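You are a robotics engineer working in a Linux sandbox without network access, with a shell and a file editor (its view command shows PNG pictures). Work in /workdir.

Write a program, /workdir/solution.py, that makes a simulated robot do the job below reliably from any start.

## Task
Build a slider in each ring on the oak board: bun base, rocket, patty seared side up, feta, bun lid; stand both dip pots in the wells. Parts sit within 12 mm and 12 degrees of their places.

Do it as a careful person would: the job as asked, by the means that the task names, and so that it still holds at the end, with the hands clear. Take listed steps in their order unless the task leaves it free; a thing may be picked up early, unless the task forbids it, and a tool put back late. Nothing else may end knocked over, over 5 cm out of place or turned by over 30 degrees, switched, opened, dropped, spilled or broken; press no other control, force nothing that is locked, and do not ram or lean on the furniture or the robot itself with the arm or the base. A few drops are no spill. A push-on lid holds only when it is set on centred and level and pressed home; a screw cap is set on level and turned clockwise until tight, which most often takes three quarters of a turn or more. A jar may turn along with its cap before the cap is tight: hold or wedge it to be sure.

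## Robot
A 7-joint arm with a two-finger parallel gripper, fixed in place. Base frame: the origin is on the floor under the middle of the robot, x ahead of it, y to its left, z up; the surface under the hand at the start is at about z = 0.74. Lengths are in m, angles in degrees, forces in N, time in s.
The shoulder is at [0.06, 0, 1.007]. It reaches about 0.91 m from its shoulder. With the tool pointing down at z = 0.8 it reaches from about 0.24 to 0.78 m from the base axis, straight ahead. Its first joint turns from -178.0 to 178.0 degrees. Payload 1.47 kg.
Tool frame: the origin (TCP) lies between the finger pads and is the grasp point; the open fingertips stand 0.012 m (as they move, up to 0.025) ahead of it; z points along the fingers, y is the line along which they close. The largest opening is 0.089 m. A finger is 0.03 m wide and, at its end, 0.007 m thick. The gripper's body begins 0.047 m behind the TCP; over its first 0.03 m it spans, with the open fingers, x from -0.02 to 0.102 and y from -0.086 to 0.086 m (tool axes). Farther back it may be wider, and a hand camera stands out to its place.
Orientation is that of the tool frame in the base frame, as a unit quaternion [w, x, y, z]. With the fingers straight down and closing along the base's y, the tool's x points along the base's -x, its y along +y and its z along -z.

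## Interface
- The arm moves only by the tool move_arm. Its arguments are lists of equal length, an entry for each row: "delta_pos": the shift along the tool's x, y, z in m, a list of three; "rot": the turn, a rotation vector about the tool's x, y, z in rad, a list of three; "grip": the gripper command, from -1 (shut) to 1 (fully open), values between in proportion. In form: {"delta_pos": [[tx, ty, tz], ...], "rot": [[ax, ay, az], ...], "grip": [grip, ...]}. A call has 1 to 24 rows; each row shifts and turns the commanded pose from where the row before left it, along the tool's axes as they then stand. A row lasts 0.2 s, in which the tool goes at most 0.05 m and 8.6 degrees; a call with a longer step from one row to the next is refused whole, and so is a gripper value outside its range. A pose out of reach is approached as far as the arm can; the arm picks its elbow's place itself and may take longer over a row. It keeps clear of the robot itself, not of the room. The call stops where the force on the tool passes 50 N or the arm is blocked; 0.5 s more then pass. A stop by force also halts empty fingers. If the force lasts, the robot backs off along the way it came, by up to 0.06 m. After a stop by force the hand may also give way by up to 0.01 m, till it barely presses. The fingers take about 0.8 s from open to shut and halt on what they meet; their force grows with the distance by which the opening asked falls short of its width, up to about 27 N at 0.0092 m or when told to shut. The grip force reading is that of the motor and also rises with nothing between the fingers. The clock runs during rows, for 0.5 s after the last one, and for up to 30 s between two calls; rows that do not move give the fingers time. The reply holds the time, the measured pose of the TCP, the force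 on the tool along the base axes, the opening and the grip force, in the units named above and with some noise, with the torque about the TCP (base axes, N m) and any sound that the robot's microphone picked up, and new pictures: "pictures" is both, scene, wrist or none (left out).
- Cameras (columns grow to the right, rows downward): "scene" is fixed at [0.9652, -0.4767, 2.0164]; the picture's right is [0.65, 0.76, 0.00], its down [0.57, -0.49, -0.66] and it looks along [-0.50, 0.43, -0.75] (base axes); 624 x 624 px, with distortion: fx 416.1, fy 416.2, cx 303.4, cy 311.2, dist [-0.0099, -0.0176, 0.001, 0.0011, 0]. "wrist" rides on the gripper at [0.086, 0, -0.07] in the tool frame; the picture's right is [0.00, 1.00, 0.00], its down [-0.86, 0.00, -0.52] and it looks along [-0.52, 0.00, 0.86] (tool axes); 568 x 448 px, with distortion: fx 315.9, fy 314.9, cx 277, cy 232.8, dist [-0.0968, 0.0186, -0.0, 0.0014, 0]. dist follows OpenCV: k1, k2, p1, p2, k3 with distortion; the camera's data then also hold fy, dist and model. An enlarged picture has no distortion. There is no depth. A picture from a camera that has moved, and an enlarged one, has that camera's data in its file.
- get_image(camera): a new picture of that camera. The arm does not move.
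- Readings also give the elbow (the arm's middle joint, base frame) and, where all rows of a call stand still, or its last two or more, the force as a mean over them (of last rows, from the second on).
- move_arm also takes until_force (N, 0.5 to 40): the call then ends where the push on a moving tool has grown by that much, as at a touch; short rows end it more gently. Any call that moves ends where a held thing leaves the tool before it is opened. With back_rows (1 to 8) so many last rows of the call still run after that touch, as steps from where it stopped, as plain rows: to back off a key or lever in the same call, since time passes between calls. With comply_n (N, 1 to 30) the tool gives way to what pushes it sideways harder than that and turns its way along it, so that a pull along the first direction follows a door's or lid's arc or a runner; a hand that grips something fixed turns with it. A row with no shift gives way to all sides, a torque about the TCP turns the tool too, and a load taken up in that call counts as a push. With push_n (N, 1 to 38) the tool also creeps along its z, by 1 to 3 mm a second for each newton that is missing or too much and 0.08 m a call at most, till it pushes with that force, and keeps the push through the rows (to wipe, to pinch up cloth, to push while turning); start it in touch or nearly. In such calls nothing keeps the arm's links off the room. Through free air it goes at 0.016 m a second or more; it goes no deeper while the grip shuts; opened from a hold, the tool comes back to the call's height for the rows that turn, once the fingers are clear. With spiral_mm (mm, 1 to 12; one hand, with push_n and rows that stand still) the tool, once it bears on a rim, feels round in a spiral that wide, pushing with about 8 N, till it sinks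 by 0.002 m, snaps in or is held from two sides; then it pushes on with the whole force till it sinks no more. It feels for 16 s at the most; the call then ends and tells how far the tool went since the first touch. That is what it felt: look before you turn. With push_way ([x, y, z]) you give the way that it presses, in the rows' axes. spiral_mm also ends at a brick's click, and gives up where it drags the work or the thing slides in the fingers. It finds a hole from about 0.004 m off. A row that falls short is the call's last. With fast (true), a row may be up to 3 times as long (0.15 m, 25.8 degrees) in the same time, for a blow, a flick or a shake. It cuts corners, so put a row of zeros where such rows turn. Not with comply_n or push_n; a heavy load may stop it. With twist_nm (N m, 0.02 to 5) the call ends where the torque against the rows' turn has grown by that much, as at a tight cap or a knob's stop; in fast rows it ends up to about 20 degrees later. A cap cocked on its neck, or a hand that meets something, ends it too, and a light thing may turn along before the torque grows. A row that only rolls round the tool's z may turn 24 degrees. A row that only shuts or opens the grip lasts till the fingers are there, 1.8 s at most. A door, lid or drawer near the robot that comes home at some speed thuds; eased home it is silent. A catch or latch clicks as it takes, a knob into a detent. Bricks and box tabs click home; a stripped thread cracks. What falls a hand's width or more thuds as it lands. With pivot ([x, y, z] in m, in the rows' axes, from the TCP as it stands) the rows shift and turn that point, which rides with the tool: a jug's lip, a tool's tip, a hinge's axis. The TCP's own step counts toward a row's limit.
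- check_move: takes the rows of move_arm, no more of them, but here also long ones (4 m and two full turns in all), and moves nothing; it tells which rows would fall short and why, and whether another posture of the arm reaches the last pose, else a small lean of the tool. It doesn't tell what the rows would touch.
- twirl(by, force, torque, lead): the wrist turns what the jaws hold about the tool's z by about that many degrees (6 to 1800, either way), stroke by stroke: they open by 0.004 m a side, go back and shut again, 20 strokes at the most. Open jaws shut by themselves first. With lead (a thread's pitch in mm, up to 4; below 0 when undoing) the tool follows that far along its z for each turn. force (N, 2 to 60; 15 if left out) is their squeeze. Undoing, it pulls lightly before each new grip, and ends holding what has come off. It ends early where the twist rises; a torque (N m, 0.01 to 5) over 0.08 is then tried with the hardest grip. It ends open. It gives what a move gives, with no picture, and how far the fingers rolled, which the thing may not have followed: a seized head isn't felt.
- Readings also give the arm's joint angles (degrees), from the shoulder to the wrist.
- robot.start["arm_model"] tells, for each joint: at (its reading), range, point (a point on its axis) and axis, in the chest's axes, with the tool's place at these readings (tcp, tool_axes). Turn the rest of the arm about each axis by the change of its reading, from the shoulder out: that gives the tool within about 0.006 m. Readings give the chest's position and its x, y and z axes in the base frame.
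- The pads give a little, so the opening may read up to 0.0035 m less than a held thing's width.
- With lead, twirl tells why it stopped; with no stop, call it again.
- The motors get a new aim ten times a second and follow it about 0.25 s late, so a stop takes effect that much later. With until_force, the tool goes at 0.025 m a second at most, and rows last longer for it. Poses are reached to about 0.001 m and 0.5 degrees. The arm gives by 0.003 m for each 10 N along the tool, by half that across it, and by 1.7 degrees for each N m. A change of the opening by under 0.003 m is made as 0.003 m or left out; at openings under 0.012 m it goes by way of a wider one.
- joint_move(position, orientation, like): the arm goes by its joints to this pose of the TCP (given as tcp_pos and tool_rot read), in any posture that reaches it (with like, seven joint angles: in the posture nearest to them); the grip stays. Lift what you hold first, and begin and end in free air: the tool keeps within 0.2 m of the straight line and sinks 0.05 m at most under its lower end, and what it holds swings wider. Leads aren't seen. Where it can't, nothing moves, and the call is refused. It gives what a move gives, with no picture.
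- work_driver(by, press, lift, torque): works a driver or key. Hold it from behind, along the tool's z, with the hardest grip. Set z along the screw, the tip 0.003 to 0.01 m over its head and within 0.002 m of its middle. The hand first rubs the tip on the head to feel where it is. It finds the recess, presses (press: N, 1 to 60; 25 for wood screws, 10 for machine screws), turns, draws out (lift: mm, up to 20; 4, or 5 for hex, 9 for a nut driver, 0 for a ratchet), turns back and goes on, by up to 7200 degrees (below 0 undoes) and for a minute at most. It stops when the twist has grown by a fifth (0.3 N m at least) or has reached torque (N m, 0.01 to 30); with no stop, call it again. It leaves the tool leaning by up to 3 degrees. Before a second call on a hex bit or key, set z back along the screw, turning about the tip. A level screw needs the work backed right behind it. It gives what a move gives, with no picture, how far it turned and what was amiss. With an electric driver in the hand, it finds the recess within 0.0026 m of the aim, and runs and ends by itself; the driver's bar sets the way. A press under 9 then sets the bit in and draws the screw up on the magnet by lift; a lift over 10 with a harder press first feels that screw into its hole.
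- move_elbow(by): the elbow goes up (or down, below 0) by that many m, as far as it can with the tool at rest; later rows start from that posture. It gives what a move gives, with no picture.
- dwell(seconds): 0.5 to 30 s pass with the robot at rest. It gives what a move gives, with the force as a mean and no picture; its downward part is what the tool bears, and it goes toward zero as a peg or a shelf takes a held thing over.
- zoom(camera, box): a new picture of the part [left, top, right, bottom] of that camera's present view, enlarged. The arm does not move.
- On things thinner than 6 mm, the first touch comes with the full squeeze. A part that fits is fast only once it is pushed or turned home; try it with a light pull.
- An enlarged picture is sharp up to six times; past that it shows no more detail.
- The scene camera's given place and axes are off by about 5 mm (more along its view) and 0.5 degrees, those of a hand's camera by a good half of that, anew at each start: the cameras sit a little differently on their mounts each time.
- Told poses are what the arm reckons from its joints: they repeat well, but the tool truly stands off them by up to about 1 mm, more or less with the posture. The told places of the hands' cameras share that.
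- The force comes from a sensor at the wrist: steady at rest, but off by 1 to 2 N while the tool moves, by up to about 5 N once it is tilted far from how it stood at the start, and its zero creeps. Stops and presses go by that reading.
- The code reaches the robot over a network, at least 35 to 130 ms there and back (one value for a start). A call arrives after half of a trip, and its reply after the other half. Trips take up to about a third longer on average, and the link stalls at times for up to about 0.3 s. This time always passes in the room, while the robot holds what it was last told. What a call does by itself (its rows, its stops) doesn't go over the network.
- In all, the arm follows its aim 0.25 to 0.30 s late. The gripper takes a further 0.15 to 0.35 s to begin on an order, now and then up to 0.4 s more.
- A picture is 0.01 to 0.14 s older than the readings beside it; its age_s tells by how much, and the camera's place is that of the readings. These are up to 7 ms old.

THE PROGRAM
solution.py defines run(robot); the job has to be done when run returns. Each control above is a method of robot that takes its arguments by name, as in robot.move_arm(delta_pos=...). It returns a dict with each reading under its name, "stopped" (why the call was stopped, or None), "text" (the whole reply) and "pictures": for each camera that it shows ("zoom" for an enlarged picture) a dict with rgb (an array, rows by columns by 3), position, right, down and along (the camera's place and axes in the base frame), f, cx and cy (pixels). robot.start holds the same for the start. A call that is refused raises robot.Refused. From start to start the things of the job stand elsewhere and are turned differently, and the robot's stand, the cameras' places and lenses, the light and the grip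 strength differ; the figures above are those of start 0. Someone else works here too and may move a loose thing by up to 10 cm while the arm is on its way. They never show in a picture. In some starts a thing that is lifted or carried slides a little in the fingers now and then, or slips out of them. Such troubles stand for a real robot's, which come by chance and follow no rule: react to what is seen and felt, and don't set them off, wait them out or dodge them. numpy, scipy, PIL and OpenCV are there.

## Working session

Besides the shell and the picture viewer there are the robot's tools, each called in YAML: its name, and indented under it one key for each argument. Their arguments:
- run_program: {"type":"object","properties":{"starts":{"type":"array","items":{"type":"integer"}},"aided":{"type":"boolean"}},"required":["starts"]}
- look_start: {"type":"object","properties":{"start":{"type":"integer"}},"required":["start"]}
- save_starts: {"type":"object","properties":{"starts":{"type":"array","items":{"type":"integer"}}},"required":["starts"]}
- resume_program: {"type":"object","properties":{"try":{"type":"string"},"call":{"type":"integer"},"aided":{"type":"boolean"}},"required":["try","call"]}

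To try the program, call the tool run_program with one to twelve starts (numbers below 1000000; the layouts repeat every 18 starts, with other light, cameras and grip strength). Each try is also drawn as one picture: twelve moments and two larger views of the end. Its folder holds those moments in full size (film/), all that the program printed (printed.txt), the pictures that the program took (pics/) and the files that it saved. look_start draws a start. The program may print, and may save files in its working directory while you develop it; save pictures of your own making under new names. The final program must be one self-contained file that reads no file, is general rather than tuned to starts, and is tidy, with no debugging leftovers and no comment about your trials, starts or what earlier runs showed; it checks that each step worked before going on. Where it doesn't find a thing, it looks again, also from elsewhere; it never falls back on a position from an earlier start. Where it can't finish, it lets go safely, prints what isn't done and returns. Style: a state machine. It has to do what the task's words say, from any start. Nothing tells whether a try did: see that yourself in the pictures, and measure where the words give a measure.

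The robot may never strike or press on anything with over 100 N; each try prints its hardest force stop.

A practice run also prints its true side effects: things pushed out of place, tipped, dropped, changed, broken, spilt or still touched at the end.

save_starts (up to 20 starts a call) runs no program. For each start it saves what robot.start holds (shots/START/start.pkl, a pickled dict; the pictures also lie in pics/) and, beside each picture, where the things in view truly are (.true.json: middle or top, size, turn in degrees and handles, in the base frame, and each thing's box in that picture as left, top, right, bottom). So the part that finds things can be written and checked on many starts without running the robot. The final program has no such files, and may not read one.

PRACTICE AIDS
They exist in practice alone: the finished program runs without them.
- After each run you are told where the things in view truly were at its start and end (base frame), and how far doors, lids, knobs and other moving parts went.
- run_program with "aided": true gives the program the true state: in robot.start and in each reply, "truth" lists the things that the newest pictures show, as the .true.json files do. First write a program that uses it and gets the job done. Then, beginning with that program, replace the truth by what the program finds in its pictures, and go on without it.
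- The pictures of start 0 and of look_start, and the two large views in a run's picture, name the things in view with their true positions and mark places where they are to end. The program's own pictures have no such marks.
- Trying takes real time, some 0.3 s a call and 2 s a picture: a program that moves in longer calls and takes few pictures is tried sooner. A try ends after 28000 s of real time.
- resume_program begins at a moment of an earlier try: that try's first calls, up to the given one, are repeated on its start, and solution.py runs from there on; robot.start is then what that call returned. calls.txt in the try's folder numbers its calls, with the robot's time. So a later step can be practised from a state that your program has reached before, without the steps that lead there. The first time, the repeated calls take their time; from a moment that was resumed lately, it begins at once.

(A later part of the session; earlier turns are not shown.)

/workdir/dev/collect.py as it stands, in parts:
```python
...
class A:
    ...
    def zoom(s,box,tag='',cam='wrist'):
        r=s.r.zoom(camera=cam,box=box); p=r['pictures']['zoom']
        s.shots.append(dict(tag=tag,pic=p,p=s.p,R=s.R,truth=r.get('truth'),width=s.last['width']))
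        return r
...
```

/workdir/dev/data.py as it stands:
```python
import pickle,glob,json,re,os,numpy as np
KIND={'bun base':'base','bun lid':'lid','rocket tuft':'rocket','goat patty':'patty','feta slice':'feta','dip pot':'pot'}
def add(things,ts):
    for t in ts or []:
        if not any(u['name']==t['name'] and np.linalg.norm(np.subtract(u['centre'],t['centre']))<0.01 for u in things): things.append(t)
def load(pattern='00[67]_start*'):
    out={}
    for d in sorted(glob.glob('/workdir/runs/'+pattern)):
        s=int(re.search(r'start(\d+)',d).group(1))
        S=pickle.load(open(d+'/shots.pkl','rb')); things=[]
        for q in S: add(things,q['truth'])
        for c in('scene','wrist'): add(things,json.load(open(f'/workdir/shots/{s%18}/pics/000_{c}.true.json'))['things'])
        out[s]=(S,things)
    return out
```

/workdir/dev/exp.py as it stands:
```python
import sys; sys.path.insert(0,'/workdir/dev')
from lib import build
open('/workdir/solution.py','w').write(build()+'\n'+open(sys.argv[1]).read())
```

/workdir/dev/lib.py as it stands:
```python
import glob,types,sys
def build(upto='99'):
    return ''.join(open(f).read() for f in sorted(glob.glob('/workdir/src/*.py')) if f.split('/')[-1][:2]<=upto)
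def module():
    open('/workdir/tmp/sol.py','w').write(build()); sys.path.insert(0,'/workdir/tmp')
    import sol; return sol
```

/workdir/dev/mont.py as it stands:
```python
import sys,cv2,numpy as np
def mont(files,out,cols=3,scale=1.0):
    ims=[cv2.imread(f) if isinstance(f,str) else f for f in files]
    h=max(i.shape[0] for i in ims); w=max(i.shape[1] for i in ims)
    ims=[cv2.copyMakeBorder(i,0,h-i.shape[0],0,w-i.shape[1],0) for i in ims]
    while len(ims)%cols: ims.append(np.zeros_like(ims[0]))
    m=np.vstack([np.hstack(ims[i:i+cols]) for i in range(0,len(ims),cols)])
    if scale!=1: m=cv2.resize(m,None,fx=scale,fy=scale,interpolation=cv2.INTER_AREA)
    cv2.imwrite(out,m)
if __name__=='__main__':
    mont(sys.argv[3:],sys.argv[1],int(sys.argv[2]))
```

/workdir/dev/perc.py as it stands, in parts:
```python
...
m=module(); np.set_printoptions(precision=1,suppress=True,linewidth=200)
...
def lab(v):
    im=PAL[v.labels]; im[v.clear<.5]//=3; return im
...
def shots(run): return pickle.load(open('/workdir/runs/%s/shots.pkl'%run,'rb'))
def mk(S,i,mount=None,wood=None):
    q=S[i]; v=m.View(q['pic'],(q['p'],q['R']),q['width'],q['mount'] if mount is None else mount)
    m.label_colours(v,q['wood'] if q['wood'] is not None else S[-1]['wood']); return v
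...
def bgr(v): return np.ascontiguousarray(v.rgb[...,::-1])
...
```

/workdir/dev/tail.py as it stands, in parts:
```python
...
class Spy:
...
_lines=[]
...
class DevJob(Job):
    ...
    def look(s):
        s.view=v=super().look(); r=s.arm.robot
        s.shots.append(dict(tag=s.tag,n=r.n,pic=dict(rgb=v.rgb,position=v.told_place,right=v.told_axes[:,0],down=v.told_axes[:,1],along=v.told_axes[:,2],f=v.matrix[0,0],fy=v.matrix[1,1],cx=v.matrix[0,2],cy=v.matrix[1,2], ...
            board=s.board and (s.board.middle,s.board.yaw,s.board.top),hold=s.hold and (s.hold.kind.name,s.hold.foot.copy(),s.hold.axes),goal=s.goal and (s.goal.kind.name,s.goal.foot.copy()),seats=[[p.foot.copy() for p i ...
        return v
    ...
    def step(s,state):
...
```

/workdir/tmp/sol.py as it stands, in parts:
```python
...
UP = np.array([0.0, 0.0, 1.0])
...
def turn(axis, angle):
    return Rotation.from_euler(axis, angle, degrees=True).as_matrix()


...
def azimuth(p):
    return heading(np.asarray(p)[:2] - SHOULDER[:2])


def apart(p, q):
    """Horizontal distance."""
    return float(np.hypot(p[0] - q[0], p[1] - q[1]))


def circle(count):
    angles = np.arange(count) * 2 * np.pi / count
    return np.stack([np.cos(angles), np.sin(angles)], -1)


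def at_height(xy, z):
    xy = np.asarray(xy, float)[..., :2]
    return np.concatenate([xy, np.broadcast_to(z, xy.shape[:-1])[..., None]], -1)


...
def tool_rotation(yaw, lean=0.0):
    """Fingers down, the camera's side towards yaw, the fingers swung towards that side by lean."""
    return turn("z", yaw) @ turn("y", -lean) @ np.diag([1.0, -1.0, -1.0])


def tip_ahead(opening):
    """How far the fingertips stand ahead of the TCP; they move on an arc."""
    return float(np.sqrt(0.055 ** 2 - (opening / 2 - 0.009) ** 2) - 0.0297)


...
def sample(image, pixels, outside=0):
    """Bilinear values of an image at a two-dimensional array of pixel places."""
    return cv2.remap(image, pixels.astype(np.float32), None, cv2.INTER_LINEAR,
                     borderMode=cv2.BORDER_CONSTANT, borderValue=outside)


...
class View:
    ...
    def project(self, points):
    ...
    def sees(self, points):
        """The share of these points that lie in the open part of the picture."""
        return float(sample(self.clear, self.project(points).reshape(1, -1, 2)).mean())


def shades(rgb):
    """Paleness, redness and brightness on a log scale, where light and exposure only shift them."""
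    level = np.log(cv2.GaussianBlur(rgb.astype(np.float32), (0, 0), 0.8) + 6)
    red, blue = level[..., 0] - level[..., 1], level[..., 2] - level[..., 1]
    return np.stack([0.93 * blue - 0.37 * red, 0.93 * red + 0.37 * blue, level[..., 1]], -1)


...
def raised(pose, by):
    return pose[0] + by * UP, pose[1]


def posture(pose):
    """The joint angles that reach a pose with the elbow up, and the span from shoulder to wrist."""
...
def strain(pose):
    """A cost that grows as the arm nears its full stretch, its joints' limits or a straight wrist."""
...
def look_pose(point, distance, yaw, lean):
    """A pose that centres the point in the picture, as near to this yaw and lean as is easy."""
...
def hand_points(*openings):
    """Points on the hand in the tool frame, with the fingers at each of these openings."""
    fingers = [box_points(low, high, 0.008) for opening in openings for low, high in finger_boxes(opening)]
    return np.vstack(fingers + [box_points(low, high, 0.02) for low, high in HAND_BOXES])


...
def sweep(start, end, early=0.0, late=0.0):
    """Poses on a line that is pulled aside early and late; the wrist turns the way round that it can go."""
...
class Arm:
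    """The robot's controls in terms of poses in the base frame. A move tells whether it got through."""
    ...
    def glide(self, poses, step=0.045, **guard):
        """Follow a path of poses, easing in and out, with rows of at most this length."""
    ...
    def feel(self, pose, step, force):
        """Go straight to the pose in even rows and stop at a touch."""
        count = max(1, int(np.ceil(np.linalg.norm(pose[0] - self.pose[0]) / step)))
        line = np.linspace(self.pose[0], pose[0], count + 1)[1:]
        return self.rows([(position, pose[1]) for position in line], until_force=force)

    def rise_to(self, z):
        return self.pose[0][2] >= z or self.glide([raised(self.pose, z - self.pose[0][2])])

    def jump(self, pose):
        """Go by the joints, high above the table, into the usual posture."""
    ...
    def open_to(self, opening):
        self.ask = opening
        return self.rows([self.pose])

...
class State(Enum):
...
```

View /workdir/tmp/m1.png

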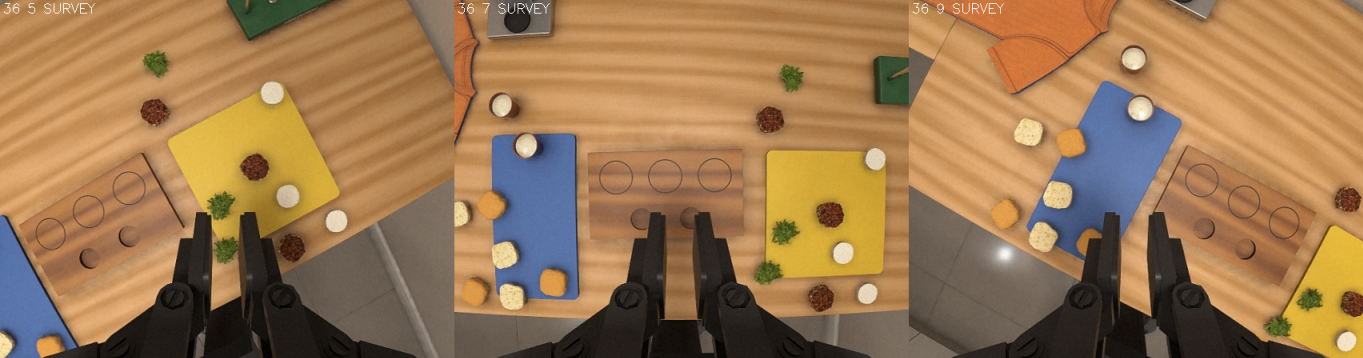

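```bash
cd /workdir && cat > tmp/a.py <<'E'
import sys; sys.path.insert(0,'dev')
from perc import *
corner=np.array([-.015,0,m.tip_ahead(.045)])
def pose(c,yaw,lean):
    R=m.tool_rotation(yaw,lean); return np.array(c)-R@corner,R
for x in (.3,.36,.42,.5,.6,.7,.78):
    out=[]
    for yaw in range(0,181,15):
        s=max(m.strain(pose([x,0,.75+dz],yaw,l)) for l in (-36,-20,0,30,54,70) for dz in (0,.08))
        out.append('%5.1f'%s)
    print(x,' '.join(out))
for l in (-36,0,54,70): print(m.posture(pose([.36,0,.75],90,l)))
E
python3 tmp/a.py
```

```text
0.3   inf   inf   inf   inf   inf   inf   inf   inf   inf   inf   inf   inf   inf
0.36   inf   inf   inf   inf   inf   inf   inf   inf   inf   inf   inf   inf   inf
0.42   inf   inf   inf   inf   inf   inf   inf   inf   inf   inf   inf   inf   inf
0.5   inf   inf   inf   inf   inf   4.1   3.6   3.4   3.2   4.3   inf   inf   inf
0.6   inf   inf   inf   inf   4.5   3.8   3.3   3.0   inf   inf   inf   inf   inf
0.7   inf   inf   inf   inf   inf   3.4   4.6   inf   inf   inf   inf   inf   inf
0.78   inf   inf   inf   inf   inf   inf   inf   inf   inf   inf   inf   inf   inf
(array([ 23.6,   7.9,   0. , 150.5, -46.2,  48.3, -26.6]), np.float64(0.29037116372728794))
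(array([  2.9,  -6.8,   0. , 163.4,   0. ,  23.4, -87.1]), np.float64(0.22478761176686593))
(array([ -31.3,   16.1,    0. ,  143.7,   49.1,   66. , -161.4]), np.float64(0.32391582440838795))
(array([ -38.3,   30.1,    0. ,  133.9,   48.4,   80.3, -167.5]), np.float64(0.37010154174611176))
```

```bash
cd /workdir && cat > tmp/e1.py <<'E'
import pickle
np.set_printoptions(precision=1, suppress=True, linewidth=200)
def run(robot):
    a=Arm(robot); shots=[]
    corner=np.array([-.015,0,tip_ahead(.045)])
    def pose(c,yaw,lean):
        R=tool_rotation(yaw,lean); return np.array(c)-R@corner,R
    def tr(name,xy,tag):
        r=robot.get_image(camera='wrist'); ts=[t for t in r['truth'] if name in t['name']]
        t=min(ts,key=lambda t:apart(t['centre'],xy)) if ts else None
        shots.append(dict(tag=tag,n=len(shots),pic=r['pictures']['wrist'],p=a.pose[0],R=a.pose[1],width=a.opening,truth=r['truth'],mount=np.zeros(6),wood=None))
        print(tag,name,t and (t['centre'],t['tilt'],t['yaw']),'w',a.opening,a.squeeze,np.round(a.joints)); return t
    def scene(n):
        r=robot.get_image(camera='scene'); p=r['pictures']['scene']; d=a.pose[0]-.08*a.pose[1][:,2]-p['position']; u=p['cx']+p['f']*(d@p['right'])/(d@p['along']); v=p['cy']+p['f']*(d@p['down'])/(d@p['along'])
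        r=robot.zoom(camera='scene',box=[int(u-70),int(v-70),int(u+70),int(v+70)]); cv2.imwrite(n+'.png',r['pictures']['zoom']['rgb'][...,::-1])
    def swing(c,yaw,l0,l1): return a.glide([pose(c,yaw,l) for l in np.linspace(l0,l1,19)[1:]],0.03)
    def flip(name,xy,h,ask,yaw=75,pics=False):
        z=.74; L1,L3=54,70
        a.ask=.078
        a.rise_to(.86); a.glide(sweep(a.pose,pose([*xy,z+.10],yaw,L1)))
        a.glide([pose([*xy,z+.035],yaw,L1)]); print(a.feel(pose([*xy,z+.003],yaw,L1),.004,3.5))
        a.open_to(ask); print('grip',a.opening,a.squeeze)
        if pics: scene('s1')
        c=np.array([*xy,z+.036]); side=turn('z',yaw)[:,0]
        a.glide([pose(c,yaw,L1)],.015); print(swing(c,yaw,L1,L1-90),a.opening,a.squeeze)
        print(a.feel(pose([*xy,z+.022],yaw,L1-90),.001,2.0),a.pose[0]+a.pose[1]@corner)
        if pics: scene('s2')
        a.open_to(.068); c=a.pose[0]+a.pose[1]@corner
        t=tr(name,xy,'on rim')
        swing(c,yaw,L1-90,L3); t=tr(name,xy,'swung')
        a.open_to(ask); print('grip',a.opening,a.squeeze)
        if pics: scene('s3')
        c=c+[0,0,.006]; a.glide([pose(c,yaw,L3)],.015); print(swing(c,yaw,L3,L3-90),a.opening,a.squeeze)
        print(a.feel(pose([*c[:2],z+.008],yaw,L3-90),.001,2.0),a.pose[0]+a.pose[1]@corner)
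        a.open_to(.068); a.glide([raised(a.pose,.07)],.03)
        t=tr(name,xy,'flipped')
        a.rise_to(.9); a.ask=.014; a.jump(look_pose(np.array([*xy,z]),.3,0,31)); tr(name,xy,'above')
        return t
    def move(xy,z,to,ask):
        a.ask=.078; a.rise_to(.9); R=tool_rotation(azimuth(xy)); a.jump((np.array([*xy,.9]),R)); a.glide([(np.array([*xy,z+.06]),R)])
        a.feel((np.array([*xy,z+.026]),R),.004,3.5); a.open_to(ask); a.rise_to(.85); R=tool_rotation(azimuth(to))
        a.glide(sweep(a.pose,(np.array([*to,.85]),R))); a.glide([(np.array([*to,.78]),R)]); a.feel((np.array([*to,.764]),R),.002,2); a.open_to(.07); a.rise_to(.86)
    try:
        S=(.69,0.0)
        move((.693,-.186),.74,S,.044)
        t=flip('patty',S,.018,.044,pics=True)
        move(t['centre'][:2],.74,(.76,.12),.044)
        move((.368,.247),.748,S,.045)
        t=flip('lid',S,.022,.045)
        t=flip('lid',t['centre'][:2],.022,.045)
        move(t['centre'][:2],.74,(.76,.20),.045)
        move((.422,.347),.748,S,.045)
        t=flip('base',S,.016,.045)
    finally:
        pickle.dump(shots,open('shots.pkl','wb'))
E
python3 dev/exp.py tmp/e1.py
```

```text
(no output)
```

run_program:
  starts: [36]
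  aided: true

```text
start 36: the program crashed; ended at 30 s after 16 calls; force stops 0; side effects: slider patty is still touched; picture: runs/012_start36/film.png
truly, at the start (base frame, m): oak tasting board middle [0.545, 0.02, 0.749], turned -89.0 degrees; bun base middle [0.334, 0.337, 0.756], turned 170.0 degrees; bun base middle [0.422, 0.347, 0.756], turned -83.0 degrees; bun base middle [0.503, 0.459, 0.748], turned -90.0 degrees; rocket tuft middle [0.384, -0.185, 0.753], turned -33.0 degrees; rocket tuft middle [0.467, -0.217, 0.753], turned -23.0 degrees; rocket tuft middle [0.781, -0.234, 0.745], turned -130.0 degrees; goat patty middle [0.327, -0.301, 0.749], turned -64.0 degrees; goat patty middle [0.502, -0.31, 0.757], turned -163.0 degrees; goat patty middle [0.693, -0.186, 0.749], turned 19.0 degrees; feta slice middle [0.423, -0.34, 0.753], turned 79.0 degrees; feta slice middle [0.33, -0.406, 0.745], turned 66.0 degrees; feta slice middle [0.615, -0.408, 0.753], turned 63.0 degrees; bun lid middle [0.368, 0.247, 0.759], turned 170.0 degrees; bun lid middle [0.336, 0.427, 0.751], turned -28.0 degrees; bun lid middle [0.523, 0.373, 0.759], turned -138.0 degrees
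truly, at the end (base frame, m): oak tasting board middle [0.545, 0.02, 0.749], turned -89.0 degrees; bun base middle [0.334, 0.337, 0.756], turned 170.0 degrees; bun base middle [0.422, 0.347, 0.756], turned -83.0 degrees; bun base middle [0.503, 0.459, 0.748], turned -90.0 degrees; goat patty middle [0.69, 0.0, 0.749], turned 34.0 degrees; bun lid middle [0.368, 0.247, 0.759], turned 170.0 degrees; bun lid middle [0.336, 0.427, 0.751], turned -28.0 degrees; bun lid middle [0.523, 0.373, 0.759], turned -138.0 degrees; dip pot middle [0.639, 0.284, 0.766], turned -109.0 degrees; dip pot middle [0.72, 0.341, 0.758], turned -107.0 degrees; filling board middle [0.502, -0.31, 0.744], turned -90.0 degrees; bun board middle [0.497, 0.29, 0.744], turned -90.0 degrees
True
grip 0.0454 3.2
Traceback (most recent call last):
  File "solution.py", line 1352, in run
    t=flip('patty',S,.018,.044,pics=True)
  File "solution.py", line 1329, in flip
    if pics: scene('s1')
             ~~~~~^^^^^^
  File "solution.py", line 1321, in scene
    r=robot.zoom(camera='scene',box=[int(u-70),int(v-70),int(u+70),int(v+70)]); cv2.imwrite(n+'.png',r['pictures']['zoom']['rgb'][...,::-1])
Refused: -13 is not a number from 0 to 624
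```

```bash
cd /workdir && sed -i "s/r=robot.zoom(camera='scene',box=/u=np.clip(u,71,550); v=np.clip(v,71,550); r=robot.zoom(camera='scene',box=/" tmp/e1.py && python3 dev/exp.py tmp/e1.py
```

```text
(no output)
```

run_program:
  starts: [36]
  aided: true

```text
start 36: the program ran to its end; ended at 286 s after 144 calls; force stops 0; side effects: none; picture: runs/013_start36/film.png
truly, at the start (base frame, m): oak tasting board middle [0.545, 0.02, 0.749], turned -89.0 degrees; bun base middle [0.334, 0.337, 0.756], turned 170.0 degrees; bun base middle [0.422, 0.347, 0.756], turned -83.0 degrees; bun base middle [0.503, 0.459, 0.748], turned -90.0 degrees; rocket tuft middle [0.384, -0.185, 0.753], turned -33.0 degrees; rocket tuft middle [0.467, -0.217, 0.753], turned -23.0 degrees; rocket tuft middle [0.781, -0.234, 0.745], turned -130.0 degrees; goat patty middle [0.327, -0.301, 0.749], turned -64.0 degrees; goat patty middle [0.502, -0.31, 0.757], turned -163.0 degrees; goat patty middle [0.693, -0.186, 0.749], turned 19.0 degrees; feta slice middle [0.423, -0.34, 0.753], turned 79.0 degrees; feta slice middle [0.33, -0.406, 0.745], turned 66.0 degrees; feta slice middle [0.615, -0.408, 0.753], turned 63.0 degrees; bun lid middle [0.368, 0.247, 0.759], turned 170.0 degrees; bun lid middle [0.336, 0.427, 0.751], turned -28.0 degrees; bun lid middle [0.523, 0.373, 0.759], turned -138.0 degrees
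truly, at the end (base frame, m): oak tasting board middle [0.545, 0.02, 0.749], turned -89.0 degrees; bun base middle [0.334, 0.337, 0.756], turned 170.0 degrees; bun base middle [0.701, 0.045, 0.748], turned 97.0 degrees; bun base middle [0.503, 0.459, 0.748], turned -90.0 degrees; rocket tuft middle [0.384, -0.185, 0.753], turned -33.0 degrees; rocket tuft middle [0.467, -0.217, 0.753], turned -23.0 degrees; rocket tuft middle [0.781, -0.234, 0.745], turned -130.0 degrees; goat patty middle [0.327, -0.301, 0.749], turned -64.0 degrees; goat patty middle [0.502, -0.31, 0.757], turned -163.0 degrees; goat patty middle [0.759, 0.12, 0.749], turned -51.0 degrees; feta slice middle [0.423, -0.34, 0.753], turned 79.0 degrees; feta slice middle [0.33, -0.406, 0.745], turned 66.0 degrees; bun lid middle [0.757, 0.2, 0.751], turned -141.0 degrees; bun lid middle [0.336, 0.427, 0.751], turned -28.0 degrees; bun lid middle [0.523, 0.373, 0.759], turned -138.0 degrees; dip pot middle [0.639, 0.284, 0.766], turned -109.0 degrees
True
grip 0.0454 3.2
True 0.0454 2.3
False [0.7 0.  0.8]
on rim patty ([0.692, 0.004, 0.765], 90, -15.0) w 0.0677 0.1 [ 12.  63.   2.  55. -33.  83. -51.]
swung patty ([0.692, 0.004, 0.765], 90, -15.0) w 0.0677 0.0 [ -57.   72.   52.   86.   23.   54. -118.]
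grip 0.0446 2.7
True 0.0446 2.3
False [ 0.7 -0.   0.8]
flipped patty ([0.692, 0.001, 0.749], 180, -60.0) w 0.0677 0.0 [  3.  48.   8.  69. -26.  74. -56.]
above patty ([0.692, 0.001, 0.749], 180, -60.0) w 0.0677 0.0 [ -1.  14.   1. 114.  -1.  27.   0.]
True
grip 0.0461 4.0
True 0.0461 3.1
False [0.7 0.  0.8]
on rim lid ([0.702, 0.047, 0.751], 180, -156.0) w 0.068 0.0 [ 21.  64. -16.  56. -18.  79. -57.]
swung lid ([0.702, 0.047, 0.751], 180, -156.0) w 0.068 0.0 [ -44.   62.   32.   83.   46.   64. -129.]
grip 0.0446 0.0
True 0.0446 0.1
True [0.7 0.  0.7]
flipped lid ([0.703, 0.047, 0.751], 180, -156.0) w 0.068 0.2 [ 14.  48. -10.  70. -12.  71. -63.]
above lid ([0.703, 0.047, 0.751], 180, -156.0) w 0.068 0.1 [  0.  14.  -0. 113.   0.  28.  -0.]
True
grip 0.0468 4.2
True 0.0464 2.8
False [0.7 0.  0.8]
on rim lid ([0.694, 0.017, 0.751], 180, -153.0) w 0.0677 0.0 [ 19.  79.  -8.  26. -22.  95. -56.]
swung lid ([0.694, 0.017, 0.751], 180, -153.0) w 0.0677 0.0 [ -47.   67.   45.   85.   36.   54. -123.]
grip 0.0446 0.1
True 0.0446 0.1
True [0.7 0.  0.7]
flipped lid ([0.694, 0.017, 0.751], 180, -153.0) w 0.0677 0.1 [ 13.  54.  -1.  58. -18.  78. -58.]
above lid ([0.694, 0.017, 0.751], 180, -153.0) w 0.0677 0.2 [  6.  17.  -2. 110.  -3.  28.   7.]
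True
grip 0.0464 3.7
True 0.0464 3.0
False [ 0.7 -0.   0.8]
on rim base ([0.694, 0.003, 0.766], 90, 165.0) w 0.068 0.0 [ 22.  64. -17.  56. -17.  79. -57.]
swung base ([0.694, 0.003, 0.766], 90, 165.0) w 0.068 0.1 [ -43.   61.   31.   83.   48.   65. -130.]
grip 0.0454 0.1
True 0.0454 0.0
False [ 0.7 -0.   0.8]
flipped base ([0.701, 0.045, 0.748], 180, 97.0) w 0.068 0.1 [ 14.  47.  -9.  70. -13.  72. -63.]
above base ([0.701, 0.045, 0.748], 180, 97.0) w 0.068 0.0 [  0.  14.  -0. 114.   0.  27.   0.]
```

```bash
cd /workdir && python3 - <<'E'
import sys; sys.path.insert(0,'dev')
from perc import *
S=shots('013_start36'); ims=[]
for i in (0,1,2,3,6,7,12,13,14,15):
    im=np.ascontiguousarray(np.asarray(S[i]['pic']['rgb'])[...,::-1]); cv2.putText(im,'%d %s'%(i,S[i]['tag']),(3,16),0,.55,(255,255,255),1); ims.append(im)
for n in 's1 s2 s3'.split(): ims.append(cv2.resize(cv2.imread('runs/013_start36/%s.png'%n),(568,448)))
mont(ims,'tmp/m1.png',4,.7)
E
```

```text
(no output)
```

View /workdir/tmp/m1.png

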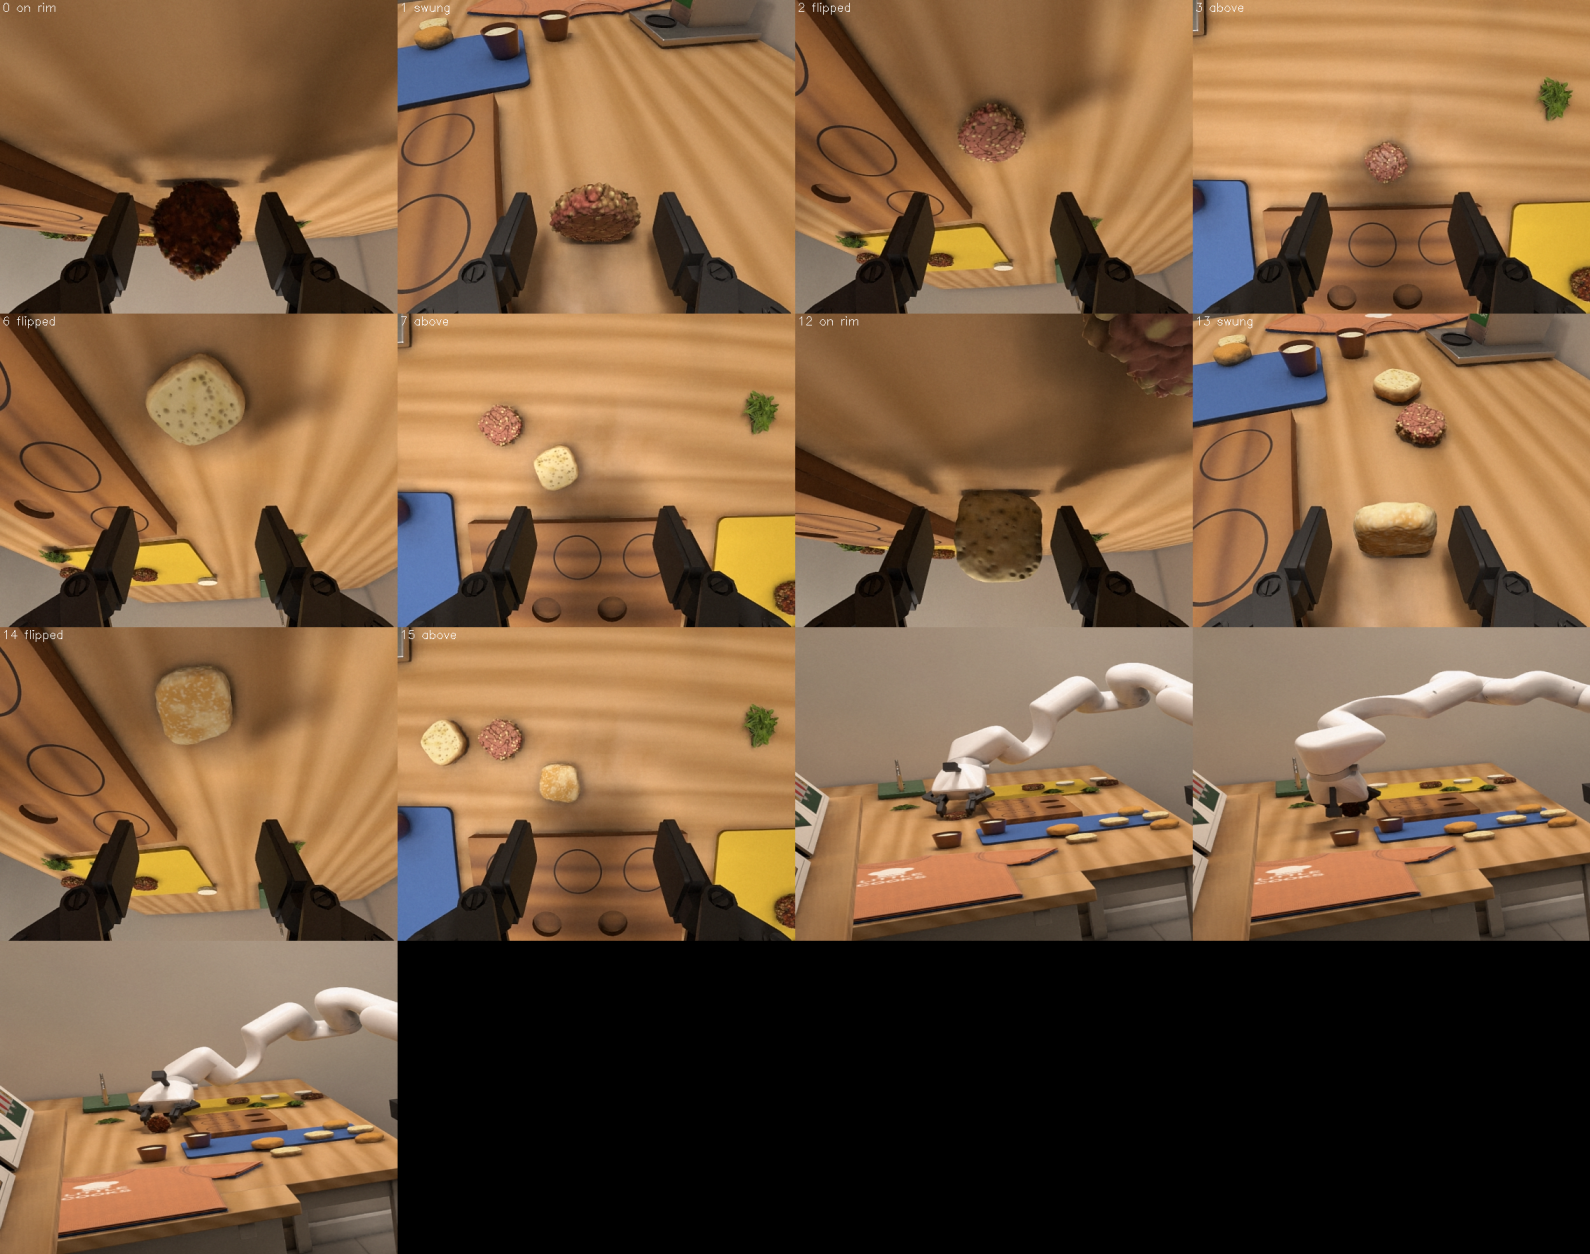

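```bash
cd /workdir && cat > tmp/e2.py <<'E'
exec_tail=True
def run(robot):
    j=DevJob(Spy(robot)); j.shots=[]; j.events=[]; j.tag=''; a=j.arm; robot=a.robot
    corner=np.array([-.015,0,tip_ahead(.045)])
    def tr(name,xy,tag):
        j.tag=tag; j.look(); ts=[t for t in robot.truth if name in t['name']]
        t=min(ts,key=lambda t:apart(t['centre'],xy)) if ts else None
        print(tag,name,t and (t['centre'],t['tilt'],t['yaw']),'w',a.opening,a.squeeze,np.round(a.joints)); return t
    def flip(name,xy,h,ask,yaw=75,L1=72,L2=-52):
        z=.74; X=turn('z',yaw)[:,0]; R1=tool_rotation(yaw,L1)
        p1=np.array([*xy,z+.003])+.004*X-R1@corner; c=np.array([*xy,z+h/2]); inhand=(c-p1)@R1
        def pose(c,l):
            R=tool_rotation(yaw,l); return c-R@inhand,R
        a.ask=.078
        a.rise_to(.86); a.glide(sweep(a.pose,pose(c+.1*UP,L1)))
        a.glide([pose(c+.03*UP,L1)]); ok=a.feel(pose(c,L1),.004,3.5)
        a.open_to(ask); print(ok,'grip',a.opening,a.squeeze,np.round(a.joints))
        e=pose(np.zeros(3),L2); low=(e[0]+hand_points(.045,.068)@e[1].T)[:,2].min(); print('centre height %.1f'%(-low*1e3))
        c=np.array([*xy,z-low+.002]); a.glide([pose(c,L1)],.015); print(a.glide([pose(c,l) for l in np.linspace(L1,L2,25)[1:]],0.03),a.opening,a.squeeze,np.round(a.joints))
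        a.feel(pose(c-.003*UP,L2),.001,2.0)
        a.open_to(.068); a.glide([raised(a.pose,.07)],.03)
        a.rise_to(.9); a.ask=.014; a.jump(look_pose(np.array([*xy,z]),.3,0,31)); return tr(name,xy,'above')
    def move(xy,z,to,ask):
        a.ask=.078; a.rise_to(.9); R=tool_rotation(azimuth(xy)); a.jump((np.array([*xy,.9]),R)); a.glide([(np.array([*xy,z+.06]),R)])
        a.feel((np.array([*xy,z+.026]),R),.004,3.5); a.open_to(ask); a.rise_to(.85); R=tool_rotation(azimuth(to))
        a.glide(sweep(a.pose,(np.array([*to,.85]),R))); a.glide([(np.array([*to,.78]),R)]); a.feel((np.array([*to,.764]),R),.002,2); a.open_to(.07); a.rise_to(.86)
    try:
        j.step(State.SURVEY); print(_lines[-1])
        S=(.69,0.0)
        t=flip('base',(.701,.045),.016,.045)
        move(t['centre'][:2],.74,(.72,-.32),.045)
        move((.759,.12),.74,S,.044)
        t=flip('patty',S,.018,.044)
        move(t['centre'][:2],.74,(.76,.12),.044)
        move((.757,.2),.74,S,.045)
        t=flip('lid',S,.022,.045)
        t=flip('lid',t['centre'][:2],.022,.045,yaw=-75,L1=60,L2=-45)
        t=flip('lid',t['centre'][:2],.022,.045,L1=70,L2=-46)
    finally:
        pickle.dump(j.shots,open('shots.pkl','wb'))
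E
cat dev/tail.py tmp/e2.py > tmp/e.py; python3 dev/exp.py tmp/e.py; tail -3 runs/013_start36/calls.txt
```

```text
142 284.1 s move_arm
143 286.1 s joint_move
144 286.2 s get_image
```

resume_program:
  try: "013_start36"
  call: 144
  aided: true

```text
start 36: the program ran to its end; ended at 551 s after 138 calls; force stops 0; side effects: none; picture: runs/014_start36/film.png
truly, at the start (base frame, m): oak tasting board middle [0.545, 0.02, 0.749], turned -89.0 degrees; bun base middle [0.334, 0.337, 0.756], turned 170.0 degrees; bun base middle [0.422, 0.347, 0.756], turned -83.0 degrees; bun base middle [0.503, 0.459, 0.748], turned -90.0 degrees; rocket tuft middle [0.384, -0.185, 0.753], turned -33.0 degrees; rocket tuft middle [0.467, -0.217, 0.753], turned -23.0 degrees; rocket tuft middle [0.781, -0.234, 0.745], turned -130.0 degrees; goat patty middle [0.327, -0.301, 0.749], turned -64.0 degrees; goat patty middle [0.502, -0.31, 0.757], turned -163.0 degrees; goat patty middle [0.693, -0.186, 0.749], turned 19.0 degrees; feta slice middle [0.423, -0.34, 0.753], turned 79.0 degrees; feta slice middle [0.33, -0.406, 0.745], turned 66.0 degrees; feta slice middle [0.615, -0.408, 0.753], turned 63.0 degrees; bun lid middle [0.368, 0.247, 0.759], turned 170.0 degrees; bun lid middle [0.336, 0.427, 0.751], turned -28.0 degrees; bun lid middle [0.523, 0.373, 0.759], turned -138.0 degrees
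truly, at the end (base frame, m): oak tasting board middle [0.545, 0.02, 0.749], turned -89.0 degrees; bun base middle [0.334, 0.337, 0.756], turned 170.0 degrees; bun base middle [0.715, -0.309, 0.748], turned -159.0 degrees; bun base middle [0.503, 0.459, 0.748], turned -90.0 degrees; rocket tuft middle [0.467, -0.217, 0.753], turned -23.0 degrees; rocket tuft middle [0.781, -0.234, 0.745], turned -130.0 degrees; goat patty middle [0.502, -0.31, 0.757], turned -163.0 degrees; goat patty middle [0.762, 0.12, 0.749], turned 38.0 degrees; feta slice middle [0.423, -0.34, 0.753], turned 79.0 degrees; bun lid middle [0.657, -0.003, 0.751], turned -90.0 degrees; bun lid middle [0.336, 0.427, 0.751], turned -28.0 degrees; bun lid middle [0.523, 0.373, 0.759], turned -138.0 degrees; dip pot middle [0.639, 0.284, 0.766], turned -109.0 degrees; dip pot middle [0.72, 0.341, 0.758], turned -107.0 degrees; bun board middle [0.497, 0.29, 0.744], turned -90.0 degrees; filling board middle [0.502, -0.31, 0.744], turned -90.0 degrees
28 336s SURVEY>CHOOSE {'bun lid': 2, 'patty': 2, 'dip pot': 2, 'bun base': 3, 'feta': 3, 'rocket': 3} mount [-2.   0.2 -1.1] [-1.6  2.8  0.3] top 756.4 seats [0, 0, 0, 0, 0] board err [-1.   0.4] 0.2
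False grip 0.0461 3.6 [ -45.   68.   41.   84.   41.   56. -128.]
centre height 52.9
True 0.0461 3.2 [ 20.  81. -11.  21. -24. 101. -59.]
above base ([0.7, 0.083, 0.748], 0, -121.0) w 0.0677 0.2 [  5.  16.  -0. 110.  -4.  28.   8.]
False grip 0.0454 2.5 [ -54.   73.   48.   83.   29.   57. -123.]
centre height 52.4
True 0.0446 2.4 [ 19.  80.  -7.  26. -37. 103. -57.]
above patty ([0.697, 0.04, 0.749], 0, 32.0) w 0.0677 0.1 [  1.  14.  -1. 114.   1.  27.  -1.]
False grip 0.0468 3.9 [ -52.   72.   46.   82.   32.   58. -124.]
centre height 51.3
True 0.0464 3.0 [ 20.  79.  -8.  29. -36. 101. -57.]
above lid ([0.668, -0.047, 0.751], 180, -91.0) w 0.068 0.0 [  0.  14.  -0. 114.   0.  27.  -0.]
False grip 0.0464 2.6 [ 44.  55. -38.  97. -42.  48. 125.]
centre height 38.8
True 0.0461 2.8 [-24.  67.  10.  50.  27.  91.  51.]
above lid ([0.657, -0.004, 0.751], 180, -90.0) w 0.068 0.0 [ -6.  11.   1. 118.   4.  26.  -8.]
False grip 0.0464 3.6 [ -42.   56.   26.   91.   53.   65. -136.]
centre height 39.4
True 0.0454 0.0 [ 26.  60. -18.  65. -24.  82. -53.]
above lid ([0.657, -0.003, 0.751], 180, -90.0) w 0.068 0.1 [ -0.   8.  -0. 122.   0.  25.  -1.]
```

```bash
cd /workdir && cat > tmp/e3.py <<'E'
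def run(robot):
    a=Arm(robot); a.ask=.06
    for lean in (-35,-45,-55,-65,60,72,80,88):
        yaw=75; R=tool_rotation(yaw,lean); xy=(.70,0.0) if lean<0 else (.70,.04)
        low=(hand_points(.06)@R.T)[:,2].min()
        a.rise_to(.87); a.glide(sweep(a.pose,(np.array([*xy,.87]),R)))
        a.glide([(np.array([*xy,.74-low+.012]),R)])
        ok=a.feel((np.array([*xy,.74-low-.04]),R),.001,3)
        print(lean,'model %.1f real %.1f'%(-low*1e3,(a.pose[0][2]-.7385)*1e3),ok,np.round(a.joints))
    a.rise_to(.9)
E
python3 dev/exp.py tmp/e3.py; grep -n "" runs/012_start36/calls.txt | head -12
```

```text
1:1 3.1 s joint_move
2:2 4.9 s move_arm
3:3 7.3 s move_arm
4:4 8.7 s move_arm
5:5 10.2 s move_arm
6:6 12.6 s move_arm
7:7 14.2 s move_arm
8:8 16.6 s move_arm
9:9 18.0 s move_arm
10:10 19.7 s move_arm
11:11 24.5 s move_arm
12:12 26.1 s move_arm
```

resume_program:
  try: "013_start36"
  call: 1
  aided: true

```text
start 36: the program ran to its end; ended at 90 s after 40 calls; force stops 0; side effects: none; picture: runs/015_start36/film.png
truly, at the start (base frame, m): oak tasting board middle [0.545, 0.02, 0.749], turned -89.0 degrees; bun base middle [0.334, 0.337, 0.756], turned 170.0 degrees; bun base middle [0.422, 0.347, 0.756], turned -83.0 degrees; bun base middle [0.503, 0.459, 0.748], turned -90.0 degrees; rocket tuft middle [0.384, -0.185, 0.753], turned -33.0 degrees; rocket tuft middle [0.467, -0.217, 0.753], turned -23.0 degrees; rocket tuft middle [0.781, -0.234, 0.745], turned -130.0 degrees; goat patty middle [0.327, -0.301, 0.749], turned -64.0 degrees; goat patty middle [0.502, -0.31, 0.757], turned -163.0 degrees; goat patty middle [0.693, -0.186, 0.749], turned 19.0 degrees; feta slice middle [0.423, -0.34, 0.753], turned 79.0 degrees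; feta slice middle [0.33, -0.406, 0.745], turned 66.0 degrees; feta slice middle [0.615, -0.408, 0.753], turned 63.0 degrees; bun lid middle [0.368, 0.247, 0.759], turned 170.0 degrees; bun lid middle [0.336, 0.427, 0.751], turned -28.0 degrees; bun lid middle [0.523, 0.373, 0.759], turned -138.0 degrees
truly, at the end (base frame, m): oak tasting board middle [0.545, 0.02, 0.749], turned -89.0 degrees; bun base middle [0.334, 0.337, 0.756], turned 170.0 degrees; bun base middle [0.422, 0.347, 0.756], turned -83.0 degrees; bun base middle [0.503, 0.459, 0.748], turned -90.0 degrees; goat patty middle [0.693, -0.186, 0.749], turned 19.0 degrees; bun lid middle [0.368, 0.247, 0.759], turned 170.0 degrees; bun lid middle [0.336, 0.427, 0.751], turned -28.0 degrees; bun lid middle [0.523, 0.373, 0.759], turned -138.0 degrees; dip pot middle [0.639, 0.284, 0.766], turned -109.0 degrees; dip pot middle [0.72, 0.341, 0.758], turned -107.0 degrees; bun board middle [0.497, 0.29, 0.744], turned -90.0 degrees; pump stand middle [0.972, 0.325, 0.79], turned -90.0 degrees; filling board middle [0.502, -0.31, 0.744], turned -90.0 degrees
-35 model 25.9 real 25.7 False [ 10.  62.   2.  57. -34.  80. -52.]
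-45 model 43.1 real 25.3 False [ 14.  72.  -2.  44. -36.  90. -53.]
-55 model 60.0 real 51.8 True [ 24.  89. -47.  19.  -1. 102. -66.]
-65 model 75.1 real 105.7 True [ 26.  86. -53.  20.  -2. 106. -70.]
60 model 23.6 real 23.4 False [  -3.   55.  -14.   84.   80.   74. -135.]
72 model 23.8 real 26.9 False [ -10.   60.  -10.   80.   84.   82. -140.]
80 model 35.9 real 40.6 False [ -13.   63.   -7.   78.   87.   88. -141.]
88 model 47.3 real 52.2 False [ -16.   66.   -5.   76.   89.   94. -142.]
```

```bash
cd /workdir && cat > tmp/e4.py <<'E'
np.set_printoptions(precision=1, suppress=True, linewidth=200)
def run(robot):
    a=Arm(robot); Z=.7565
    corner=np.array([-.015,0,tip_ahead(.045)])
    def tr(name,xy):
        r=robot.get_image(camera='wrist'); ts=[t for t in r['truth'] if name in t['name']]
        t=min(ts,key=lambda t:apart(t['centre'],xy)) if ts else None
        return t
    def flip(name,xy,h,ask,yaw=90,L1=70,L2=-52,ahead=.004):
        z=Z; X=turn('z',yaw)[:,0]; R1=tool_rotation(yaw,L1)
        p1=np.array([*xy,z+.0045])+ahead*X-R1@corner; c=np.array([*xy,z+h/2]); inhand=(c-p1)@R1
        def pose(c,l):
            R=tool_rotation(yaw,l); return c-R@inhand,R
        a.ask=.078
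        a.rise_to(.86); a.glide(sweep(a.pose,pose(c+.08*UP,L1)))
        a.glide([pose(c+.025*UP,L1)]); ok=a.feel(pose(c,L1),.004,3.5)
        a.open_to(ask); s='%s L2 %d touch %s w %.1f f %.1f'%(name,L2,not ok,a.opening*1e3,a.squeeze)
        e=pose(np.zeros(3),L2); low=min((e[0]+np.array([.102,0,-.068])@e[1].T)[2],-.027)
        c=np.array([*xy,z-low+.005]); a.glide([pose(c,L1)],.015); a.glide([pose(c,l) for l in np.linspace(L1,L2,25)[1:]],0.03)
        ok=a.feel(pose(c-.008*UP,L2),.001,2.0); t=tr(name,xy)
        s+=' | cz %.0f touch %s f %.1f tilt %s'%((t['centre'][2]-z-.0015)*1e3,not ok,a.squeeze,t['tilt'])
        a.open_to(.068); a.glide([raised(a.pose,.07)],.03)
        a.rise_to(.9); a.jump(look_pose(np.array([*xy,z]),.3,0,31)); t=tr(name,xy); print(s,'->',t['tilt'],'moved %.0f'%((t['centre'][:2]-np.array(xy))@X[:2]*1e3)); return t
    def move(xy,z,to,ask):
        a.ask=.078; a.rise_to(.9); R=tool_rotation(azimuth(xy)); a.jump((np.array([*xy,.9]),R)); a.glide([(np.array([*xy,z+.06]),R)])
        a.feel((np.array([*xy,z+.026]),R),.004,3.5); a.open_to(ask); a.rise_to(.83); R=tool_rotation(azimuth(to))
        a.glide(sweep(a.pose,(np.array([*to,.83]),R))); a.glide([(np.array([*to,.80]),R)]); a.feel((np.array([*to,.78]),R),.002,2); a.open_to(.07); a.rise_to(.86)
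    S=(.565,0.0)
    move((.368,.247),.748,S,.045); t=dict(centre=[*S,0],tilt=0)
    for L2 in (-60,-54,-49,-44):
        for _ in range(2):
            up=t['tilt']<90
            t=flip('lid',t['centre'][:2],.022,.045,L2=-45 if up else L2)
            if apart(t['centre'],S)>.025: move(t['centre'][:2],Z,S,.045); t['centre']=[*S,0]
            if not up: break
E
python3 dev/exp.py tmp/e4.py; python3 -c "
import pickle; s=pickle.load(open('shots/0/start.pkl','rb')); print([j['range'] for j in s['arm_model']['joints']] if 'joints' in s['arm_model'] else s['arm_model'])"
```

```text
{'at': [37.1, -9.06, -0.61, 114.62, -0.11, 74.37, -143.54], 'range': [[-175.0, 175.0], [-116.0, 118.0], [-175.0, 175.0], [-3.0, 181.0], [-175.0, 175.0], [-95.0, 178.0], [-175.0, 175.0]], 'point': [[0.06, 0.0, 0.0], [0.06, 0.0, 0.0], [0.0232, -0.0278, 0.2893], [0.0649, 0.003, 0.2976], [0.3468, 0.2116, 0.2804], [0.3468, 0.2116, 0.2804], [0.408, 0.2569, 0.1835]], 'axis': [[0.0, 0.0, 1.0], [-0.6032, 0.7976, 0.0], [-0.1256, -0.095, 0.9875], [-0.5948, 0.8039, 0.0017], [0.7742, 0.5734, -0.2682], [-0.5952, 0.8036, -0.0002], [0.0011, 0.0006, -1.0]], 'slides': [False, False, False, False, False, False, False], 'tcp': [0.4082, 0.257, 0.0337], 'tool_axes': [[-1.0, -0.0012, -0.0011], [-0.0012, 1.0, 0.0006], [0.0011, 0.0006, -1.0]]}
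```

resume_program:
  try: "013_start36"
  call: 1
  aided: true

```text
start 36: the program ran to its end; ended at 299 s after 165 calls; force stops 0; side effects: none; picture: runs/016_start36/film.png
truly, at the start (base frame, m): oak tasting board middle [0.545, 0.02, 0.749], turned -89.0 degrees; bun base middle [0.334, 0.337, 0.756], turned 170.0 degrees; bun base middle [0.422, 0.347, 0.756], turned -83.0 degrees; bun base middle [0.503, 0.459, 0.748], turned -90.0 degrees; rocket tuft middle [0.384, -0.185, 0.753], turned -33.0 degrees; rocket tuft middle [0.467, -0.217, 0.753], turned -23.0 degrees; rocket tuft middle [0.781, -0.234, 0.745], turned -130.0 degrees; goat patty middle [0.327, -0.301, 0.749], turned -64.0 degrees; goat patty middle [0.502, -0.31, 0.757], turned -163.0 degrees; goat patty middle [0.693, -0.186, 0.749], turned 19.0 degrees; feta slice middle [0.423, -0.34, 0.753], turned 79.0 degrees; feta slice middle [0.33, -0.406, 0.745], turned 66.0 degrees; feta slice middle [0.615, -0.408, 0.753], turned 63.0 degrees; bun lid middle [0.368, 0.247, 0.759], turned 170.0 degrees; bun lid middle [0.336, 0.427, 0.751], turned -28.0 degrees; bun lid middle [0.523, 0.373, 0.759], turned -138.0 degrees
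truly, at the end (base frame, m): oak tasting board middle [0.545, 0.02, 0.749], turned -89.0 degrees; bun base middle [0.334, 0.337, 0.756], turned 170.0 degrees; bun base middle [0.422, 0.347, 0.756], turned -83.0 degrees; bun base middle [0.503, 0.459, 0.748], turned -90.0 degrees; rocket tuft middle [0.467, -0.217, 0.753], turned -23.0 degrees; rocket tuft middle [0.781, -0.234, 0.745], turned -130.0 degrees; goat patty middle [0.327, -0.301, 0.749], turned -64.0 degrees; goat patty middle [0.502, -0.31, 0.757], turned -163.0 degrees; goat patty middle [0.693, -0.186, 0.749], turned 19.0 degrees; feta slice middle [0.423, -0.34, 0.753], turned 79.0 degrees; bun lid middle [0.568, 0.017, 0.769], turned -136.0 degrees; bun lid middle [0.336, 0.427, 0.751], turned -28.0 degrees; bun lid middle [0.523, 0.373, 0.759], turned -138.0 degrees; dip pot middle [0.639, 0.284, 0.766], turned -109.0 degrees; dip pot middle [0.72, 0.341, 0.758], turned -107.0 degrees; bun board middle [0.497, 0.29, 0.744], turned -90.0 degrees
lid L2 -45 touch False w 46.4 f 3.0 | cz 23 touch True f 2.5 tilt 115 -> 180 moved 18
lid L2 -60 touch False w 46.8 f 3.9 | cz 50 touch False f 3.6 tilt 51 -> 0 moved 33
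lid L2 -45 touch False w 46.1 f 2.6 | cz 24 touch False f 2.3 tilt 115 -> 180 moved 25
lid L2 -54 touch False w 46.8 f 3.4 | cz 37 touch False f 3.1 tilt 56 -> 180 moved -58
lid L2 -49 touch False w 46.8 f 4.6 | cz 27 touch True f 3.3 tilt 57 -> 0 moved 30
lid L2 -45 touch False w 46.8 f 4.4 | cz 24 touch True f 3.4 tilt 116 -> 180 moved 35
lid L2 -44 touch False w 46.4 f 4.0 | cz 28 touch True f 2.1 tilt 63 -> 0 moved 17
```

```bash
cd /workdir && python3 - <<'E'
import sys; sys.path.insert(0,'dev')
from perc import *
S=shots('014_start36'); ims=[]
for i in (1,2,3):
    v=mk(S,i,S[-1]['mount'])
    for c,r,name in (([.759,.12,.757],.018,'patty'),([.701,.045,.755],.02,'base'),([.757,.2,.761],.02,'lid')):
        pts=np.array(c)+m.at_height((m.circle(24)[:,None]*np.linspace(.002,r,8)[:,None]),0.)
        px=v.project(pts)
        if v.sees(pts)<.9: continue
        sh=m.sample(m.shades(v.rgb)-S[-1]['wood'].astype('f4'),px).reshape(-1,3)
        L=v.labels[px[...,1].round().astype(int),px[...,0].round().astype(int)]
        print(i,name,(sh.mean(0)*100),(sh.std(0)*100),np.bincount(L.ravel(),minlength=13))
    u,w=v.project(np.array([.74,.12,.75])).astype(int); u=np.clip(u,90,478); w=np.clip(w,70,378)
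    ims+=[cv2.resize(x[w-70:w+70,u-90:u+90],None,fx=3,fy=3,interpolation=cv2.INTER_NEAREST) for x in (bgr(v),lab(v))]
mont(ims,'tmp/m1.png',2,1)
E
```

```text
1 patty [11.7 15.4 -4.8] [2.2 4.5 8.9] [  1 172   0   0   0   0   0  19   0   0   0   0   0]
1 base [ 6.6 -9.7 40.1] [9.6 2.2 6.5] [ 54   0   0   0 136   2   0   0   0   0   0   0   0]
1 lid [ 18.7 -14.3  49. ] [3.5 0.8 2.9] [  0   0   0   0 192   0   0   0   0   0   0   0   0]
2 patty [11.9 15.5 -8.9] [2.1 4.1 8.4] [  3 173   0   0   0   0   0  16   0   0   0   0   0]
2 base [ 7.2 -8.9 37. ] [9.1 1.3 6.1] [ 49   0   0   0 139   3   0   0   1   0   0   0   0]
2 lid [ 17.9 -13.2  44.5] [3.4 0.7 3.2] [  0   0   0   0 192   0   0   0   0   0   0   0   0]
3 patty [11.7 15.9 -8.5] [2.  3.5 7.4] [  1 180   0   0   0   0   0  11   0   0   0   0   0]
3 base [ 7.3 -9.1 37.7] [8.7 1.2 5.8] [ 37   0   0   0 153   2   0   0   0   0   0   0   0]
```

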